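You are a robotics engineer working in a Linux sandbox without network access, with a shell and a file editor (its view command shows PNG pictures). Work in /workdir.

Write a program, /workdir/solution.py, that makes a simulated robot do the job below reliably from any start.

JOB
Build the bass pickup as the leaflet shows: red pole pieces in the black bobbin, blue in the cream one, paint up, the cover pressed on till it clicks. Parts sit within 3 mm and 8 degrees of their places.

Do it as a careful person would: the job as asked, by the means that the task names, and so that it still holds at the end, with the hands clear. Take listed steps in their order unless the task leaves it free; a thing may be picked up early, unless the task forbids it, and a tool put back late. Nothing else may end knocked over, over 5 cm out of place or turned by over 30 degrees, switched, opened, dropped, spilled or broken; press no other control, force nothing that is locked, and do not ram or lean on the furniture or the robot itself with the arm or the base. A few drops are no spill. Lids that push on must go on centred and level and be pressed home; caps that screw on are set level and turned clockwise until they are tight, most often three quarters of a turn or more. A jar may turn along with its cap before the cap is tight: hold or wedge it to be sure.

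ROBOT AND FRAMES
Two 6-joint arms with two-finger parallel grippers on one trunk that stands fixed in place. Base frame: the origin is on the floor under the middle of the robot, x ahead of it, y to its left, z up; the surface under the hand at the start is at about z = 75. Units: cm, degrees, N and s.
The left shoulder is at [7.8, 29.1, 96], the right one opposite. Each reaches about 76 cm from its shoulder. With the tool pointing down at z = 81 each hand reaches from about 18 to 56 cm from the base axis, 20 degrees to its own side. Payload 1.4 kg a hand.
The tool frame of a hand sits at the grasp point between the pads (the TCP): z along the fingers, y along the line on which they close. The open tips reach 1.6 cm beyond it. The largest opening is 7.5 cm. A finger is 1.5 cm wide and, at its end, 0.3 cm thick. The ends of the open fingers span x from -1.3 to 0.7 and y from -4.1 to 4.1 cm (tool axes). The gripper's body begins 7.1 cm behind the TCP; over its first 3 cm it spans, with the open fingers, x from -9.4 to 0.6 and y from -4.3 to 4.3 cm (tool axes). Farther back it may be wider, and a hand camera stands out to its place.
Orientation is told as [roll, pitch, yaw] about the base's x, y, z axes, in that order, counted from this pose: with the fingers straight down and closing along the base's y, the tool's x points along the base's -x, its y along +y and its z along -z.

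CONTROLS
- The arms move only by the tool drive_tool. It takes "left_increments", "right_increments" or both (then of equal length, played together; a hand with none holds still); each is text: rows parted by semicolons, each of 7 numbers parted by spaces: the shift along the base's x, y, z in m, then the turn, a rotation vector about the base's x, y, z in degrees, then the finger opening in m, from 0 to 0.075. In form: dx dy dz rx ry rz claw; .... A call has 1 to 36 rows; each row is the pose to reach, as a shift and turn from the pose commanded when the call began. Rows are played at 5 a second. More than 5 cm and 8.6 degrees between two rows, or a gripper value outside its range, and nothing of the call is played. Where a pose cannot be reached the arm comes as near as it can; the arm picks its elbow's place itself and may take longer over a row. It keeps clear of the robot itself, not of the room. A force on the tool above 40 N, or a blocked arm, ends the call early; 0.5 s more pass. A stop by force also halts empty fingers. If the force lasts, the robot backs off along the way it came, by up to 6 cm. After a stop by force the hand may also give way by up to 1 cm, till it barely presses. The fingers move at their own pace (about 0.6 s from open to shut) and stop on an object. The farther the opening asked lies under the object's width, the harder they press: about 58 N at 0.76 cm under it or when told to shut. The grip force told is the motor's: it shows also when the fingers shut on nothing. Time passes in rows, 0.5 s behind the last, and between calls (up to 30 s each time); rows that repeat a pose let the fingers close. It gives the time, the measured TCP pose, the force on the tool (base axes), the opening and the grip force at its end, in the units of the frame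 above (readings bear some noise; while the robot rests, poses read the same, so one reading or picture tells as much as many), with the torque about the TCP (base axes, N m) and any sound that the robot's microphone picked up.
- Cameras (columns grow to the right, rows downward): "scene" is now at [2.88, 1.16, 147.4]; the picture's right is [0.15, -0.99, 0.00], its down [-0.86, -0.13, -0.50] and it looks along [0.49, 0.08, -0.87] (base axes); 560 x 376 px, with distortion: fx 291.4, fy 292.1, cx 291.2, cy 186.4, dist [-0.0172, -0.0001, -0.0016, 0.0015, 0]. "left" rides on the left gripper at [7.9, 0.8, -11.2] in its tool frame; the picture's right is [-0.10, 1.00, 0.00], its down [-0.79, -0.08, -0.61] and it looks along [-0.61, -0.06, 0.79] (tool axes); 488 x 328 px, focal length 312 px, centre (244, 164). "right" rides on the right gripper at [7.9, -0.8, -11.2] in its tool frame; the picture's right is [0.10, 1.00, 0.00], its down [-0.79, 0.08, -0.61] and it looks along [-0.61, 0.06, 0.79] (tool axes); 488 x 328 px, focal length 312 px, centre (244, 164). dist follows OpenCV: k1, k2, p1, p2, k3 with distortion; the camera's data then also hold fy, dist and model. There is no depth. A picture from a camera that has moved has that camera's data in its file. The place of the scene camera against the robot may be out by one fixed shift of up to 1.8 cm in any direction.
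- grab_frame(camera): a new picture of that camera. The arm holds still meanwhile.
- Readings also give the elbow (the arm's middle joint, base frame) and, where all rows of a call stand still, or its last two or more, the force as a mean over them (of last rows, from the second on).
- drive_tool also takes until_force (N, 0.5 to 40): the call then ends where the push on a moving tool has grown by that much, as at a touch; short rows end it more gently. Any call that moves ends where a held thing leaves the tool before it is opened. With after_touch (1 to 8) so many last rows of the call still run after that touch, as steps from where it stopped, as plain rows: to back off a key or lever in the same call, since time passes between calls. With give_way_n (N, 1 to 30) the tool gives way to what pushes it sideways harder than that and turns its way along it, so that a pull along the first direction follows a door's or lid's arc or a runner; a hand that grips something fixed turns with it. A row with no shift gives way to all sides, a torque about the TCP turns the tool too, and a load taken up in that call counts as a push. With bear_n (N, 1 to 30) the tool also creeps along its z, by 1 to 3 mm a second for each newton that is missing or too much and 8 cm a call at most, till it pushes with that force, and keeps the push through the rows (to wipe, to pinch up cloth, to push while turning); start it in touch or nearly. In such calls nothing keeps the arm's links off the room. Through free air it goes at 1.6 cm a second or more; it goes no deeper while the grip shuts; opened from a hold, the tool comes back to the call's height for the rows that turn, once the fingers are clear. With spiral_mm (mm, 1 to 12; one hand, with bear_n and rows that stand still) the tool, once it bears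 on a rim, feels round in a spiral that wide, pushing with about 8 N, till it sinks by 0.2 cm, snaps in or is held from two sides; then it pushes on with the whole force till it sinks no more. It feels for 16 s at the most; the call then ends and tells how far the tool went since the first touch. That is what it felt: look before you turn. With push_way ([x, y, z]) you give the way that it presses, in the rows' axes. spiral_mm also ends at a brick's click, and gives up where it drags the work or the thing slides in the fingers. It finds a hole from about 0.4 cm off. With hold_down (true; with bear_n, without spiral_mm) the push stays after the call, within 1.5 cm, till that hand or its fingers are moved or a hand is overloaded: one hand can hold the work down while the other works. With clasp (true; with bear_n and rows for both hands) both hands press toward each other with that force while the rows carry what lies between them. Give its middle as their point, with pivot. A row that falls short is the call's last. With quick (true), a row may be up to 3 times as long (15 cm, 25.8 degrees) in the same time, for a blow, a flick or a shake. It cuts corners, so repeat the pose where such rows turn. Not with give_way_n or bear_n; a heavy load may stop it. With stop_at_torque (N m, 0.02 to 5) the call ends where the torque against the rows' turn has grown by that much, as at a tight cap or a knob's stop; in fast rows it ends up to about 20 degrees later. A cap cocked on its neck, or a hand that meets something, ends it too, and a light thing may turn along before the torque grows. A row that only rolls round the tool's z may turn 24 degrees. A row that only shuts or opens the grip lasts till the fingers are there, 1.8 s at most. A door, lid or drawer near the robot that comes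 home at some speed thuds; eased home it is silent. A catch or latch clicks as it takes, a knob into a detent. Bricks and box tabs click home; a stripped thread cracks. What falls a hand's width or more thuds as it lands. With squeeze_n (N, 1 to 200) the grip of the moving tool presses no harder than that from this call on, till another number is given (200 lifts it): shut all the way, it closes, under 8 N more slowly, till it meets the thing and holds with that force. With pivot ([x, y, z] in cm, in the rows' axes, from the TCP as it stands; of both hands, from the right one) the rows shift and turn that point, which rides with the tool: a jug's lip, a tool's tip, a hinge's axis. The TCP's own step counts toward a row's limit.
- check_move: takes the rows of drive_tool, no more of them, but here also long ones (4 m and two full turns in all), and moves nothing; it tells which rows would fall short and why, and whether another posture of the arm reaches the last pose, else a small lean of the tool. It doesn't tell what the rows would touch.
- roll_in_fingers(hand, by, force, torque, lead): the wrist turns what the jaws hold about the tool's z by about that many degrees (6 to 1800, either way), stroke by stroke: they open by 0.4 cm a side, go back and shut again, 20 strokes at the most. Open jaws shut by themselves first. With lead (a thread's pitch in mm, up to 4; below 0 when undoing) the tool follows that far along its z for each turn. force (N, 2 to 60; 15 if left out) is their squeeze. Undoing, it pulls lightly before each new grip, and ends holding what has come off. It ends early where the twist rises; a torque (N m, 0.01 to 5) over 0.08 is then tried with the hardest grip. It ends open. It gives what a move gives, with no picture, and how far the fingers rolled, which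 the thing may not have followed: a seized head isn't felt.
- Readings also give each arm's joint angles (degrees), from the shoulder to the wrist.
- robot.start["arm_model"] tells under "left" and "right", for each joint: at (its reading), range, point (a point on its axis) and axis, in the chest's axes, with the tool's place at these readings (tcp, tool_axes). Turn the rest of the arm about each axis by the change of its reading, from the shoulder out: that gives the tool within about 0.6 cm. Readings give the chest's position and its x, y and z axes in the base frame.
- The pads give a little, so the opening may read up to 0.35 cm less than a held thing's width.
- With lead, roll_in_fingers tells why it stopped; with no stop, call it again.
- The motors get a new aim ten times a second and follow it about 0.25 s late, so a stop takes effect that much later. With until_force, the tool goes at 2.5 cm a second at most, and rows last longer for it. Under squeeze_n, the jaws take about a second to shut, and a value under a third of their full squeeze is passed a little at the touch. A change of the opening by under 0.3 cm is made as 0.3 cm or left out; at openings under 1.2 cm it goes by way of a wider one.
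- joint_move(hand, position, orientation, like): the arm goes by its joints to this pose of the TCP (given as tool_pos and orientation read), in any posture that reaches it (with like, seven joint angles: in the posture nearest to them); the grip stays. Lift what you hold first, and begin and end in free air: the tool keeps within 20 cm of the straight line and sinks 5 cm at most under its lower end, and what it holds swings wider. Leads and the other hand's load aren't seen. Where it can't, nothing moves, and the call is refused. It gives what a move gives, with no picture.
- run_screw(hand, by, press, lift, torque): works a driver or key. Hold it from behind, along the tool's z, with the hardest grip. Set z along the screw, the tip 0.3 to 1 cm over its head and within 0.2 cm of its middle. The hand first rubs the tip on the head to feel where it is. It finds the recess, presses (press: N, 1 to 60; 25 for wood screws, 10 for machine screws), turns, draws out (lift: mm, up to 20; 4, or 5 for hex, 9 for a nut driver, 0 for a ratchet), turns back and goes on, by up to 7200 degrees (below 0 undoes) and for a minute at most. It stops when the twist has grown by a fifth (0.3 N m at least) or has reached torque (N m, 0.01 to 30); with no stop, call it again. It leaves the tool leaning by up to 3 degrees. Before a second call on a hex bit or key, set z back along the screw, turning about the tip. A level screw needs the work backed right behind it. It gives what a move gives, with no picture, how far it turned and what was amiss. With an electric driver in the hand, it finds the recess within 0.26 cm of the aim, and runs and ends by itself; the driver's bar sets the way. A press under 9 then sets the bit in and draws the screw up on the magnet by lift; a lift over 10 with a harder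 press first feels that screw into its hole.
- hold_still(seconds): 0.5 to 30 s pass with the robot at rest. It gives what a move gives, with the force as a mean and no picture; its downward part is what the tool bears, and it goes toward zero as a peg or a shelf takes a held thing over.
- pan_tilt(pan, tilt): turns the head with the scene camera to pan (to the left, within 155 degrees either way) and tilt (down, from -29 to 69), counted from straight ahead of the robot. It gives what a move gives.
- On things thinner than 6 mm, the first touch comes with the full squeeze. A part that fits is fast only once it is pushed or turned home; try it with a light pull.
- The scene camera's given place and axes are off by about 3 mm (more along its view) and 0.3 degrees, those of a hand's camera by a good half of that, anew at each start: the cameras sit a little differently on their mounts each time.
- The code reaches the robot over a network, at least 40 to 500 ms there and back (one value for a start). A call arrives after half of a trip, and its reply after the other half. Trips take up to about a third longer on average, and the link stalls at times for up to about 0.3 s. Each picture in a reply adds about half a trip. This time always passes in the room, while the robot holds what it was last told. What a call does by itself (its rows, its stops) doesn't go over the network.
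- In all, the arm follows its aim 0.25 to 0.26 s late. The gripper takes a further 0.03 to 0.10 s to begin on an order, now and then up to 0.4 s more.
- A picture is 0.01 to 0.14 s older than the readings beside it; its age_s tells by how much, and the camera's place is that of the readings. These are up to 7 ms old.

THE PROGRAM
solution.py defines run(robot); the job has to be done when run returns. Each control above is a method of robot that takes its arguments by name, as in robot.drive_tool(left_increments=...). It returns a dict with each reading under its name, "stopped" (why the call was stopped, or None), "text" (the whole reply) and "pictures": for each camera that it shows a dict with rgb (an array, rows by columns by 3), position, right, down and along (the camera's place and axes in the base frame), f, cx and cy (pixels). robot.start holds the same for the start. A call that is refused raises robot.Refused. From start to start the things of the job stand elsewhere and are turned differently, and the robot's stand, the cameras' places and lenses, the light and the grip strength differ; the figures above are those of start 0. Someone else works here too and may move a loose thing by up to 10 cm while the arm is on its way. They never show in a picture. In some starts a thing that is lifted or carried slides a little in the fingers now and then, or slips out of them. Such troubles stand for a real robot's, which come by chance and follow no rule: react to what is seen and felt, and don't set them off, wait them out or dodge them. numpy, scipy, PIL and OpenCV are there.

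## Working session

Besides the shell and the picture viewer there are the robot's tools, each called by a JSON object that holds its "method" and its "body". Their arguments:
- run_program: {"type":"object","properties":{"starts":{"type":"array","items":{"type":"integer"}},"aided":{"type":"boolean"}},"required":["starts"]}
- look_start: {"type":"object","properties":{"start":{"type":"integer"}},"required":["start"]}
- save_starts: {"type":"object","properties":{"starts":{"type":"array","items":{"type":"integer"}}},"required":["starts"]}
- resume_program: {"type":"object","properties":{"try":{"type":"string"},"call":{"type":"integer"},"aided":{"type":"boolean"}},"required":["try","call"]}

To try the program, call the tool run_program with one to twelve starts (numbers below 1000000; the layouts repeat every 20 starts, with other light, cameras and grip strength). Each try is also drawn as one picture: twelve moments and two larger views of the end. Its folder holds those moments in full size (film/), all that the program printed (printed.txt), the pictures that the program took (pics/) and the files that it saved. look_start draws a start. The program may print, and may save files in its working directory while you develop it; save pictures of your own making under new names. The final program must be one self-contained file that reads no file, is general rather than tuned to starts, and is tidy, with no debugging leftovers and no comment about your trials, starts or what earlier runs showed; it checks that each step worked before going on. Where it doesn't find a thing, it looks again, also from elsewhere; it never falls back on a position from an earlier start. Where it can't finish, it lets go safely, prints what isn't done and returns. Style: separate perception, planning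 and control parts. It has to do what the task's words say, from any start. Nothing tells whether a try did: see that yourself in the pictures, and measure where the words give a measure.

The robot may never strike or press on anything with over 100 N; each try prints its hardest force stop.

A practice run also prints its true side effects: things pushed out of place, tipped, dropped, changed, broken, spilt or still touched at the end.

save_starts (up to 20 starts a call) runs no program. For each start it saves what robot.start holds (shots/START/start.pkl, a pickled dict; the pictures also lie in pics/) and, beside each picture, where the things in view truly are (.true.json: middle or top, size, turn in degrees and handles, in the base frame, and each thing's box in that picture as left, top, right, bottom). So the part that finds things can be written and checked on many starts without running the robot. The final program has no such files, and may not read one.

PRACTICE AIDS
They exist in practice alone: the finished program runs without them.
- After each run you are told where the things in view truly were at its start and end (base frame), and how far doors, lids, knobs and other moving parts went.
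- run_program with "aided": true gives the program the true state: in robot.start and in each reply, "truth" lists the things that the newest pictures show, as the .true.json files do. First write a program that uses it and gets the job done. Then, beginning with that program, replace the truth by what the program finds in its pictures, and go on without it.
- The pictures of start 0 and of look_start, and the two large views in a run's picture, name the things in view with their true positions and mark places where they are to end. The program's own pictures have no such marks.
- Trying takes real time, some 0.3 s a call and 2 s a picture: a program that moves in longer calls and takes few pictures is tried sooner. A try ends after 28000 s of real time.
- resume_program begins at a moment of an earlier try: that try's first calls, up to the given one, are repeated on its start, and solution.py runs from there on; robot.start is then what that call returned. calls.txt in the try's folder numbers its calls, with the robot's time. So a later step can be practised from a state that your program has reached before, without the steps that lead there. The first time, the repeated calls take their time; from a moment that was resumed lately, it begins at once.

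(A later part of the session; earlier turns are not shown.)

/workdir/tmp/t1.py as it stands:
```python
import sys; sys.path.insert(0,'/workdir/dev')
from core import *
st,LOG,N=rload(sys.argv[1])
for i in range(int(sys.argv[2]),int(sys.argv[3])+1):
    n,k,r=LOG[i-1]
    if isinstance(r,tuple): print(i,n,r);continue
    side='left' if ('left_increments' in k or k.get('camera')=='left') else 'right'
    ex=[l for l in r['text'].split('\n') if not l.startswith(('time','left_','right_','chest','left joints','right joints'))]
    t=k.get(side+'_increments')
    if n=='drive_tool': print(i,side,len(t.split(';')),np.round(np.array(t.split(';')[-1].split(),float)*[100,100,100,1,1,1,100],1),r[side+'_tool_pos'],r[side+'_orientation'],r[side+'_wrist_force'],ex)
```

```bash
cd /workdir && cat src/c_vision.py; cat dev/replay.py
```

```text
# ======================================================================================
# Perception: pictures and edge fitting
# ======================================================================================

def camera_pose(data):
    axes = np.column_stack([data["right"], data["down"], data["along"]])
    return Pose(Rotation.from_matrix(axes).as_matrix(), data["position"])


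def sample(image, pixels):
    """Bilinear values of an image at pixels (..., 2)."""
    flat = np.asarray(pixels, np.float32).reshape(-1, pixels.shape[-2], 2)
    values = cv2.remap(image, flat[..., 0], flat[..., 1], cv2.INTER_LINEAR)
    return values.reshape(pixels.shape[:-1] + image.shape[2:])


def white_balance(rgb):
    """Channel gains that make the commonest colour of the lighter pixels grey."""
    colours = rgb[::4, ::4].reshape(-1, 3) + 1
    light = colours[(colours.mean(1) > np.median(colours.mean(1))) & (colours.max(1) < 250)]
    if len(light) < 50:
        return np.ones(3, np.float32)
    return np.median(light.mean(1, keepdims=True) / light, 0)


DIRECTIONS = 12


class Picture:
    """A hand camera's picture. `camera` is the best estimate of where it was taken from."""

    def __init__(self, data):
        self.rgb = np.asarray(data["rgb"], np.float32)
        self.focal = data["f"]
        self.centre = np.array([data["cx"], data["cy"]]) - 0.5
        self.camera = camera_pose(data)
        self.smooth = cv2.GaussianBlur(self.rgb, (0, 0), 0.7)
        self.slopes = [cv2.Sobel(self.smooth, cv2.CV_32F, *d, scale=1 / 8) for d in ((1, 0), (0, 1))]
        self.level = cv2.GaussianBlur(self.rgb.mean(2), (0, 0), 2.0) + 25
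        self.clear = np.zeros(self.rgb.shape[:2], np.uint8)
        self.clear[3:-3, 3:-3] = 1
        self.balanced = self.smooth * white_balance(self.smooth)
        self.maps, self.paints = [], {}

    def pixels(self, points):
        """Pixels of points given in the camera's frame."""
        return points[..., :2] / np.maximum(points[..., 2:], 0.5) * self.focal + self.centre

    def project(self, points):
        return self.pixels(self.camera.inv(points))

    def rays(self, pixels):
        flat = (np.asarray(pixels, float) - self.centre) / self.focal
        return np.concatenate([flat, np.ones(flat.shape[:-1] + (1,))], -1) @ self.camera.R.T

    def on_level(self, pixels, z):
        """Where the rays through pixels meet the level plane at height z."""
        rays = self.rays(pixels)
        return self.camera.p + rays * (z - self.camera.p[2]) / np.minimum(rays[..., 2:], -0.02)

    def without(self, solids, margin=2):
        """A copy in which convex solids (points in the camera's frame) are masked out."""
        masked = copy.copy(self)
        masked.clear = self.clear.copy()
        for solid in solids:
            if solid[:, 2].min() > 1.0:
                hull = cv2.convexHull(np.round(self.pixels(solid)).astype(np.int32))
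                cv2.fillConvexPoly(masked.clear, hull, 0)
                if margin:
                    cv2.polylines(masked.clear, [hull], True, 0, 2 * margin)
        return masked

    def hiding(self, solids, margin=1):
        """A copy in which solids (given in the board's frame) are masked out."""
        return self.without([self.camera.inv(solid.outline()) for solid in solids], margin)

    def behind(self, solid):
        """A copy in which a large solid is masked out that may reach behind the camera."""
        rows, cols = self.clear.shape
        pixels = np.stack(np.meshgrid(np.arange(2, cols, 4), np.arange(2, rows, 4)), -1)
        hidden = solid.hides(self.camera.p, self.camera.p + 40 * self.rays(pixels.reshape(-1, 2)), 0.3)
        masked = copy.copy(self)
        masked.clear = self.clear * cv2.resize(np.uint8(~hidden).reshape(pixels.shape[:2]), (cols, rows))
        return masked

    def shows(self, pixels):
        """Which pixels lie inside the picture and are not masked."""
        rows, cols = self.clear.shape
        at = np.round(pixels).astype(int)
        return self.clear[np.clip(at[..., 1], 0, rows - 1), np.clip(at[..., 0], 0, cols - 1)] > 0

    def layout(self, edges, seen, border=0):
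        """Pixels and normals of edges whose frame is at `seen` in the camera's, and which of
        them are in view and not blurred into the foot of their wall."""
        points = seen(edges.points)
        pixels = self.pixels(points)
        along = self.pixels(points + 0.01 * edges.tangents @ seen.R.T) - pixels
        normals = along[:, ::-1] * [1, -1] / (np.linalg.norm(along, axis=1)[:, None] + 1e-9)
        below = self.pixels(points - edges.drop[:, None] * seen.R[:, 2]) - pixels
        wall = np.abs((below * normals).sum(1))
        facing = (edges.outward @ seen.R.T * points).sum(1) < 0
        distinct = np.where(facing, (wall > 2.2) | (edges.drop == 0), edges.drop >= 0)
        inside = (np.abs(pixels - self.centre) < self.centre + border).all(1) if border else self.shows(pixels)
        return pixels, normals, distinct & inside & (points[:, 2] > 2)

    def contrast(self, pixels, normals):
        """Colour slope across edges, and the share of it that runs along them."""
        gx, gy = (sample(s, pixels) for s in self.slopes)
        across = gx * normals[..., :1] + gy * normals[..., 1:]
        along = gy * normals[..., :1] - gx * normals[..., 1:]
        return np.sqrt((across ** 2).mean(-1)), np.sqrt((along ** 2).mean(-1))

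    def find_edges(self, pixels, normals, reach):
        """Offsets along the normals of the three clearest edges within reach (nan if none)."""
        steps = np.arange(-reach - 1, reach + 1.01, 0.5)
        probes = pixels[:, None] + steps[None, :, None] * normals[:, None]
        across, along = self.contrast(probes, normals[:, None])
        left, mid, right = across[:, :-2], across[:, 1:-1], across[:, 2:]
        strength = (across / np.maximum(sample(self.level, probes), 1))[:, 1:-1]
        peak = (mid > left) & (mid >= right) & (mid > 1.3 * along[:, 1:-1]) & (strength > 0.018)
        strength = np.where(peak & self.shows(probes[:, 1:-1]), strength, 0)
        strength[strength < 0.3 * strength.max(1, keepdims=True)] = 0
        best = np.argsort(-strength, 1)[:, :3]
        offsets = steps[1:-1] + 0.25 * (left - right) / np.minimum(left - 2 * mid + right, -1e-6)
        offsets[strength == 0] = np.nan
        return np.take_along_axis(offsets, best, 1)

    def paint(self, colour, wary=True):
        """How clearly each pixel shows red or blue paint (0 to 1). If wary, brownish reds don't count."""
        if (colour, wary) not in self.paints:
            red, green, blue = np.moveaxis(self.balanced, 2, 0)
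            if colour == "red":
                chroma, full = red - green - (2.5 if wary else 1.2) * np.maximum(green - blue, 0), red
            else:
                chroma, full = blue - np.maximum(red, green - 0.3 * (blue - red)), blue
            self.paints[colour, wary] = np.clip((chroma / (np.minimum(full, 130) + 15) - 0.14) / 0.16, 0, 1)
        return self.paints[colour, wary] * self.clear

    def gradient(self):
        """Size and direction of the steepest change of colour at each pixel."""
        gx, gy = self.slopes
        xx, xy, yy = (gx * gx).mean(2), (gx * gy).mean(2), (gy * gy).mean(2)
        return np.sqrt(xx + yy), np.arctan2(2 * xy, xx - yy) / 2

    def edge_points(self):
        """Pixels on clear edges, and the direction in which each edge runs."""
        size, direction = self.gradient()
        strong = (size > 0.04 * self.level) & (size > 0.85 * cv2.dilate(size, np.ones((3, 3))))
        rows, cols = np.nonzero(strong & (self.clear > 0))
        return np.c_[cols, rows], np.c_[-np.sin(direction[rows, cols]), np.cos(direction[rows, cols])]

    def edge_maps(self):
        """For each of the edge directions, how near each pixel is to a clear edge (0 to 1)."""
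        if not self.maps:
            size, direction = self.gradient()
            ridge = size > 0.75 * cv2.dilate(size, np.ones((3, 3)))
            strength = np.clip((size / self.level - 0.008) / 0.025, 0, 1) * ridge
            for k in range(DIRECTIONS):
                agreement = np.clip((np.cos(2 * direction - 2 * np.pi * k / DIRECTIONS) - 0.6) / 0.3, 0, 1)
                near = cv2.dilate(strength * agreement, np.ones((3, 3)))
                self.maps.append((255 * cv2.GaussianBlur(near, (0, 0), 0.8)).astype(np.uint8))
            self.maps[:] = [np.array(self.maps)]
        return self.maps[0]

    def support(self, pixels, normals):
        """How much speaks for edges at pixels (..., n, 2) with these normals."""
        bins = np.round(np.arctan2(normals[..., 1], normals[..., 0]) / np.pi * DIRECTIONS).astype(int) % DIRECTIONS
        cols, rows = np.moveaxis(np.clip(np.round(pixels), 0, np.array(self.clear.shape[::-1]) - 1).astype(int), -1, 0)
        return ((self.edge_maps()[bins, rows, cols] / np.float32(255) - 0.35) * self.clear[rows, cols]).sum(-1)


class Fit:
    """Result of an edge fit: parameters, their information, and how well the edges matched."""

    def __init__(self, x, information, matched, shown):
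        self.x, self.information, self.matched, self.shown = x, information, matched, shown
        self.share = matched / max(shown, 1)


EDGE_NOISE = 1.0


def fit_edges(views, information, reaches, guess=None):
    """Finds the parameters x (prior: zero, with the given information) that lay edges on what
    pictures show. Each view is (picture, edges, place): place(x) gives the pose of the edges'
    frame in the camera's. The search narrows through the reaches (pixels)."""
    x = np.zeros(len(information)) if guess is None else guess
    total, matched, shown = information, 0, 0
    for reach in reaches:
        rows, offsets = [], []
        for picture, edges, place in views:
            seen = place(x)
            pixels, normals, usable = picture.layout(edges, seen)
            if not usable.any():
                continue
            points, pixels, normals = edges.points[usable], pixels[usable], normals[usable]
            offsets.append(picture.find_edges(pixels, normals, reach))
            moved = [picture.pixels(place(x + 1e-4 * e)(points)) for e in np.eye(len(x))]
            rows.append((((np.array(moved) - pixels) * normals).sum(2) / 1e-4).T)
        if not rows:
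            break
        J, offsets = np.vstack(rows), np.nan_to_num(np.vstack(offsets), nan=1e3)
        step = np.zeros(len(x))
        for width in np.geomspace(reach, max(0.7, reach / 4), 5):
            gaps = offsets - (J @ step)[:, None]
            gap = np.take_along_axis(gaps, np.abs(gaps).argmin(1)[:, None], 1)[:, 0]
            weight = 1 / (1 + (gap / width) ** 2) ** 2 / EDGE_NOISE ** 2
            total = information + J.T @ (J * weight[:, None])
            step += np.linalg.solve(total, J.T @ (weight * gap) - information @ (x + step))
        x = x + step
        matched, shown = int((np.abs(gap) < 0.9).sum()), len(gap)
    return Fit(x, total, matched, shown)


def search_edges(views, information, count=3):
    """The best few distinct parameter guesses within the prior's reach."""
    zero = np.zeros(len(information))
    root = np.linalg.cholesky(np.linalg.inv(information))
    probes = []
    for picture, edges, place in views:
        pixels, normals, usable = picture.layout(edges, place(zero), border=30)
        keep = np.flatnonzero(usable)[::1 + usable.sum() * len(views) // 220]
        flows = np.array([picture.pixels(place(1e-3 * column)(edges.points[keep])) - pixels[keep] for column in root.T])
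        if usable.sum() >= 6:
            probes.append((picture, pixels[keep], normals[keep], flows.reshape(len(zero), -1) / 1e-3))
    if not probes:
        return [zero]
    flows = np.hstack([probe[3] for probe in probes])
    basis, sizes, _ = np.linalg.svd(flows / np.sqrt(flows.shape[1] / 2), full_matrices=False)
    basis, sizes = basis[:, :4], sizes[:4] + 1e-6
    step = 2.0
    while np.prod(2 * np.round(3.3 * sizes / step) + 1) > 30000:
        step *= 1.1
    ranges = [np.arange(-n, n + 1) * step / size for size, n in zip(sizes, np.round(3.3 * sizes / step))]
    grid = np.stack(np.meshgrid(*ranges), -1).reshape(-1, len(sizes))
    grid = grid[(grid ** 2).sum(1) < 15]
    scores = -0.5 * (grid ** 2).sum(1)
    for picture, pixels, normals, flows in probes:
        moved = (np.float32(grid) @ np.float32(basis.T @ flows)).reshape(len(grid), -1, 2) + np.float32(pixels)
        scores += picture.support(moved, normals)
    guesses = []
    while len(guesses) < count and scores.max() > -1e6:
        best = grid[scores.argmax()]
        guesses.append(root @ basis @ best)
        scores[np.linalg.norm((grid - best) * sizes, axis=1) < 2 * step] = -1e9
    return guesses


def track_edges(view, information):
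    """The best fit of one view anywhere within the prior's reach."""
    fits = [fit_edges([view], information, (4, 3, 2), guess) for guess in search_edges([view], information)]
    return max(fits, key=lambda fit: fit.matched - 0.35 * fit.shown - 1.5 * fit.x @ information @ fit.x)


# offline replay of a run's own solution.py (or current build) with hooks
import sys,glob,pickle,re,numpy as np,cv2
sys.path.insert(0,'/workdir/dev')
from core import draw,tile
def replay(run,stop=None,hook=None,code=None,quiet=False):
    d=sorted(glob.glob(f'/workdir/runs/{run}*'))[0];run=d.split('/')[-1]
    n=len(pickle.load(open(d+'/log.pkl','rb'))[1]);stop=stop or n
    src=open(code or d+'/solution.py').read();G={'__name__':'sol'}
    open('/workdir/tmp/_replay.py','w').write(src);exec(compile(src,'/workdir/tmp/_replay.py','exec'),G);G['RESUME']=(run,stop)
    class End(BaseException): pass
    class Dummy:
        start=None
        class Refused(Exception): pass
        def __getattr__(s,n):
            def g(**k): raise End()
            return g
    if hook: hook(G)
    R=G['Rec'](Dummy())
    if not quiet: G['QUIET'][0]=0
    try: G.get('experiment',G['_run'])(R)
    except End: pass
    return G
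```

```bash
cd /workdir && python3 tmp/t1.py 027_start16 43 54 | cut -c1-200; cat src/f_finding.py | sed -n 1,110p; sed -n 1,60p dev/core.py; cat dev/rec.py
```

```text
43 left 18 [ 35.9 -20.5 -19.9 -29.2 -24.9 -84.7   3.6] [55.39, 20.52, 79.47] [-7.3, -28.5, -87.0] [13.8, -0.8, -2.2] []
44 left 11 [-0.   0.  -1.2 -0.   0.  -0.   3.6] [55.65, 20.36, 79.08] [-6.2, -28.6, -87.9] [-2.9, -0.8, 2.3] []
46 left 11 [ 1.1 -0.4 -1.  -0.7 -0.7 -0.4  3.6] [56.91, 20.09, 78.05] [-5.2, -29.4, -88.7] [0.6, -0.3, 1.5] []
48 left 12 [-0.4  0.  -0.1  0.   0.2 -0.1  3.6] [56.04, 19.96, 77.82] [-6.6, -29.9, -88.1] [-12.5, 0.0, 1.8] []
50 left 12 [ 0.5  0.7  0.   0.3 -0.9  0.3  3.6] [56.72, 20.67, 77.83] [-5.1, -29.1, -88.4] [-11.8, 0.0, 1.9] []
52 left 12 [-0.1 -0.6  0.2 -0.6  0.1 -2.7  3.6] [57.09, 20.17, 77.94] [-4.1, -29.6, -92.0] [4.5, -1.1, 0.8] []
54 left 12 [-0.3 -0.   0.1 -0.1  0.8  0.3  3.6] [56.02, 19.9, 79.15] [-6.6, -31.4, -90.2] [-8.7, 4.0, 13.5] []
# ======================================================================================
# Perception: finding the parts
# ======================================================================================

class Volume:
    """Gathers what several pictures show at each point of a grid over the table."""

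    LOW, STEP, SHAPE = np.array([-14.5, -42.0, -0.75]), 0.25, (23, 350, 128)

    def __init__(self):
        points = self.point(np.moveaxis(np.indices(self.SHAPE), 0, -1))
        self.open = np.all([solid.distance(points) > -0.7 for solid in BACKGROUND], 0)
        self.open &= SUPPORTS[1].distance(points) > -0.4

    def point(self, index):
        return self.LOW + self.STEP * np.asarray(index)[..., ::-1]

    def cast(self, picture, image):
        """The image's value at each grid point."""
        lens = np.array([[picture.focal, 0, picture.centre[0]], [0, picture.focal, picture.centre[1]], [0, 0, 1]])
        planes = [np.c_[self.STEP * EX, self.STEP * EY, self.point((k, 0, 0)) - picture.camera.p]
                  for k in range(self.SHAPE[0])]
        return np.array([cv2.warpPerspective(image.astype(np.float32), lens @ picture.camera.R.T @ plane,
                                             self.SHAPE[:0:-1], flags=cv2.INTER_LINEAR | cv2.WARP_INVERSE_MAP)
                         for plane in planes])

    def views(self, pictures):
        return sum(self.cast(p, p.clear) for p in pictures)

    def paint(self, pictures, colour):
        """The share of the pictures that show paint around each grid point."""
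        share = sum(self.cast(p, p.paint(colour)) for p in pictures) / (self.views(pictures) + 0.5)
        return ndimage.uniform_filter(share, 3) * self.open

    def edges(self, pictures):
        """Evidence for a level edge of each direction through each grid point."""
        total = np.zeros((DIRECTIONS, *self.SHAPE), np.uint8)
        for picture in pictures:
            pixels, tangents = picture.edge_points()
            along = picture.on_level(pixels + tangents, 0) - picture.on_level(pixels, 0)
            bins = np.arctan2(along[:, 1], along[:, 0]) / np.pi * DIRECTIONS
            marks = np.zeros_like(total)
            for k in range(self.SHAPE[0]):
                points = picture.on_level(pixels, self.point((k, 0, 0))[2])
                i, j, _ = np.round((points - self.LOW) / self.STEP).astype(int).T
                inside = (i >= 0) & (i < self.SHAPE[2]) & (j >= 0) & (j < self.SHAPE[1])
                for rounded in (np.floor, np.ceil):
                    marks[rounded(bins[inside]).astype(int) % DIRECTIONS, k, j[inside], i[inside]] = 1
            total += marks + cv2.dilate(marks.reshape(-1, self.SHAPE[2]), np.ones((3, 3))).reshape(total.shape)
        views = ndimage.maximum_filter(self.views(pictures), (1, 3, 3))
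        return (total * (40 * self.open / (views + 1.5))).astype(np.int16)

    def best_poses(self, pictures, kind, scene, count):
        """The poses in which a bobbin or cover can lie and the edges of its top have most evidence."""
        pad, shape, edges = np.array([12, 24, 24]), self.SHAPE[1:], TOP_FACES[kind]
        evidence = np.pad(self.edges(pictures), [(0, 0)] + [(n, n) for n in pad])
        ground = self.point(np.moveaxis(np.indices((1, *shape)), 0, -1)).reshape(-1, 3)
        floor = np.pad(np.round(scene.heights(ground).reshape(shape) / self.STEP).astype(np.int8), pad[1], "edge")
        foot = rectangle((0, 0, -2 * SIZES[kind][2]), np.subtract(SIZES[kind][:2], 0.15), 2.3, 0).points

        def cells(points):
            return np.round(points / self.STEP).astype(int)[:, ::-1] + pad
        attitudes = block_attitudes(kind)
        best, which = np.zeros(shape, np.int16), np.zeros(shape, int)
        for number, attitude in enumerate(attitudes):
            rim = cells(attitude(foot))
            gaps = np.array([np.int8(k - pad[0]) - floor[j:j + shape[0], i:i + shape[1]] for k, j, i in rim])
            rests = (np.abs(gaps.min(0)) < 2) & (gaps[rim[:, 0] >= rim[:, 0].mean()].min(0) < 4)
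            if rests.any():
                tangents = edges.tangents @ attitude.R.T
                bins = np.round(np.arctan2(tangents[:, 1], tangents[:, 0]) / np.pi * DIRECTIONS).astype(int) % DIRECTIONS
                score = rests * sum(evidence[direction, k, j:j + shape[0], i:i + shape[1]]
                                    for direction, (k, j, i) in zip(bins, cells(attitude(edges.points) - self.LOW * EZ)))
                which[score > best] = number
                np.maximum(best, score, out=best)
        for _ in range(count):
            j, i = np.unravel_index(best.argmax(), shape)
            yield attitudes[which[j, i]].shifted(self.point((0, j, i)) * [1, 1, 0])
            best[max(0, j - 4):j + 5, max(0, i - 4):i + 5] = 0


def information_of(spread):
    """Information of a pose that may shift (cm) and turn (degrees) by about `spread`."""
    return np.diag((np.r_[spread[:3], np.radians(spread[3:])] + 1e-4) ** -2)


def views_of(part, pictures, edges=None):
    base = part.pose
    return [(p, edges or part.edges(p.camera.inv @ base), lambda x, eye=p.camera.inv: eye @ base.nudged(x))
            for p in pictures]


def fit_part(part, pictures, spread, reaches=(4, 3, 2), edges=None):
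    """Moves a part to where its edges fit the pictures best."""
    fit = fit_edges(views_of(part, pictures, edges), information_of(spread), reaches)
    part.pose = part.pose.nudged(fit.x)
    return fit


def showing(pictures, point):
    return [p for p in pictures if p.shows(p.project(point + box_corners((-1, -1, 0), (1, 1, 0)))).any()]


TOP_FACES = {"bobbin": rectangle((0, 0, 0), BOBBIN_HALF, 1.2, 0)
             + sum(circle((0, y, 0), BORE_RADIUS, 8) for y in BORE_Y),
             "cover": rectangle((0, 0, 0), COVER_HALF, 0.9, 0)
             + sum(circle((x, y, 0), COVER_BORE, 6) for x in (-PIN_X, PIN_X) for y in BORE_Y)}


def block_attitudes(kind):
import glob,pickle,sys,time
import numpy as np,cv2
_src=''.join(open(f).read() for f in sorted(glob.glob('/workdir/src/*.py')))
open('/workdir/tmp/_all.py','w').write(_src)
exec(compile(_src,'/workdir/tmp/_all.py','exec'))
np.set_printoptions(suppress=True,linewidth=170,precision=3)
def load(run,start=''): return pickle.load(open(sorted(glob.glob(f'/workdir/runs/{run}*{start}/log.pkl'))[0],'rb'))
def draw(pic,sets,z=3,gam=1.):
    im=(255*(np.clip(pic.rgb[:,:,::-1],0,255)/255)**gam).astype(np.uint8)
    im=cv2.resize(im,None,fx=z,fy=z,interpolation=cv2.INTER_CUBIC)
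    for pts,col in sets:
        for u in pts: cv2.circle(im,tuple(np.round(np.clip((u+.5)*z-.5,-1e4,1e4)).astype(int)),1 if z>1.5 else 0,col,-1)
    return im[::-1,::-1].copy()
def tile(ims,cols,out='/workdir/tmp/a.png'):
    h=max(i.shape[0] for i in ims);w=max(i.shape[1] for i in ims)
    ims=[cv2.copyMakeBorder(i,0,h-i.shape[0],0,w-i.shape[1],0) for i in ims]
    while len(ims)%cols: ims.append(np.zeros_like(ims[0]))
    cv2.imwrite(out,np.vstack([np.hstack(ims[k:k+cols]) for k in range(0,len(ims),cols)]))
def _unpack(r):
    if isinstance(r,tuple): return r
    r=dict(r);r['pictures']={c:dict(p,rgb=cv2.imdecode(p['rgb'],1)) for c,p in r['pictures'].items()};return r
def rload(run,start=''):
    st,LOG,NOTES=pickle.load(open(sorted(glob.glob(f'/workdir/runs/{run}*{start}/log.pkl'))[0],'rb'));return _unpack(st),LOG,NOTES
class End(Exception): pass
class Replay:
    class Refused(Exception): pass
    def __init__(s,run,start='',stop=None): s.start,s.LOG,s.NOTES=rload(run,start);s.i=0;s.stop=stop or len(s.LOG)
    def __getattr__(s,n):
        def g(**k):
            if s.i>=s.stop: raise End()
            m,kk,r=s.LOG[s.i];s.i+=1
            if m!=n: raise End(f'diverged at {s.i}: {n} vs {m}')
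            if isinstance(r,tuple): raise s.Refused(r[1])
            return _unpack(r)
        return g
def looks(run):
    D=pickle.load(open(f'/workdir/tmp/looks_{run}.pkl','rb'))
    def get(n):
        rgb,clear,f,c,R,p,sc=D[n]
        P=Picture(dict(rgb=rgb,f=f,cx=c[0]+.5,cy=c[1]+.5,right=R[:,0],down=R[:,1],along=R[:,2],position=p));P.clear=clear;P.parts=[]
        for k,col,R,p,fitted in sc: P.parts.append(Part(k,col,Pose(R,p)));P.parts[-1].fitted=fitted
        return P
    get.keys=sorted(D);return get
tw=lambda t:np.round(np.r_[t[:3]*10,np.degrees(t[3:])],1)
import pickle,time as _time,traceback as _tb
np.set_printoptions(suppress=True,linewidth=170,precision=2)
ALL=False;LOG=[];QUIET=[0];NOTES=[];SAYF=[]
def _pack(r):
    r=dict(r);r['pictures']={c:dict(p,rgb=cv2.imencode('.png',np.ascontiguousarray(p['rgb']))[1]) for c,p in (r.get('pictures') or {}).items()};return r
def _unpack(r):
    r=dict(r);r['pictures']={c:dict(p,rgb=cv2.imdecode(p['rgb'],1)) for c,p in r['pictures'].items()};return r
class Rec:
    def __init__(s,robot):
        s._r=robot;s.start=robot.start;s.Refused=robot.Refused;s.truth={};s.old=[]
        if globals().get('RESUME'):
            st,old,_=pickle.load(open(f'/workdir/runs/{RESUME[0]}/log.pkl','rb'));s.start=_unpack(st);s.old=old[:RESUME[1]]
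        s._note(s.start);QUIET[0]=len(s.old);s.off={}
        for side in SIDES: s.off[side]=[Pose(),Pose()]
    def _follow(s,k,which,r):
        for side in SIDES:
            t=k.get(side+'_increments')
            if t:
                a=np.array(t.split(';')[-1].split(),float);s.off[side][which]=s.off[side][which].nudged(np.r_[a[:3]*100,np.radians(a[3:6])])
                if 'commanded pose is now' in r['text'] or 'out of reach' in r['text']: s.off[side][which]=Pose()
    def _adjust(s,k):
        k=dict(k)
        for side in SIDES:
            t=k.get(side+'_increments')
            if t and s.off[side]:
                mine,true=s.off[side];rows=[]
                for row in t.split(';'):
                    a=np.array(row.split(),float);w=true.twist_to(mine.nudged(np.r_[a[:3]*100,np.radians(a[3:6])]))
                    rows.append(' '.join('%.6f'%v for v in (*w[:3]/100,*np.degrees(w[3:]),a[6])))
                k[side+'_increments']=';'.join(rows);s.off[side]=None
        return k
    def _note(s,r):
        for t in r.get('truth') or []: s.truth[(t['name'],tuple(np.round(t['centre'])))]=t
    def __getattr__(s,n):
        f=getattr(s._r,n)
        def g(**k):
            if len(LOG)<len(s.old):
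                m,kk,r=s.old[len(LOG)];LOG.append((m,kk,r))
                assert m==n,('diverged',len(LOG),m,n)
                for key in k:
                    if key.endswith('increments'):
                        a,b=[np.array(t.split(';')[-1].split(),float) for t in (k[key],kk[key])]
                        if np.abs(a-b)[:3].max()>5e-3: print('replay differs at',len(LOG),a-b)
                if isinstance(r,tuple): raise s.Refused(r[1])
                s._follow(k,0,r);s._follow(kk,1,r)
                r=_unpack(r);s._note(r);return r
            if s.old: k=s._adjust(k)
            try: r=f(**k)
            except s.Refused as e: LOG.append((n,k,('refused',str(e))));raise
            LOG.append((n,k,_pack(r)));s._note(r);return r
        return g
def extra(r): return [l for l in r['text'].split('\n') if not l.startswith(('time','left_','right_','chest','left joints','right joints'))]
def _plain(o):
    if isinstance(o,Calibration): return dict(state=o.state.copy(),cov=o.covariance.copy(),mounts={k:a.mount.p.copy() for k,a in o.arms.items()})
    if isinstance(o,Scene): return [(p.kind,p.colour,p.pose.R.copy(),p.pose.p.copy(),p.fitted) for p in o.parts]
    if isinstance(o,Pose): return (o.R.copy(),o.p.copy())
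    return o
def note(*a): NOTES.append((len(LOG),[_plain(o) for o in a]))
def say(*a):
    if len(LOG)>=QUIET[0]:
        if not SAYF: SAYF.append(None if __name__=='sol' else open('say.txt','w',1))
        _print('[%d]'%len(LOG),*[np.round(x,2) if isinstance(x,(np.ndarray,float)) else x for x in a],file=SAYF[0])
_run=globals().get('run')
def run(robot):
    R=Rec(robot)
    try: globals().get('experiment',_run)(R)
    except Exception: _tb.print_exc(file=__import__('sys').stdout)
    finally:
        with open('log.pkl','wb') as f: pickle.dump((_pack(R.start),LOG,NOTES),f)
_print=print
def print(*a,**k):
    if a and str(a[0]).startswith('Trying'):
        say('TROUBLE',*a,[l.name for l in _tb.extract_tb(__import__('sys').exc_info()[2])][2:])
        if __name__!='sol': _print('[%d]'%len(LOG),a[0][14:])
    else: _print(*a,**k)
def tw(t): return np.round(np.r_[t[:3]*10,np.degrees(t[3:])],1)
```

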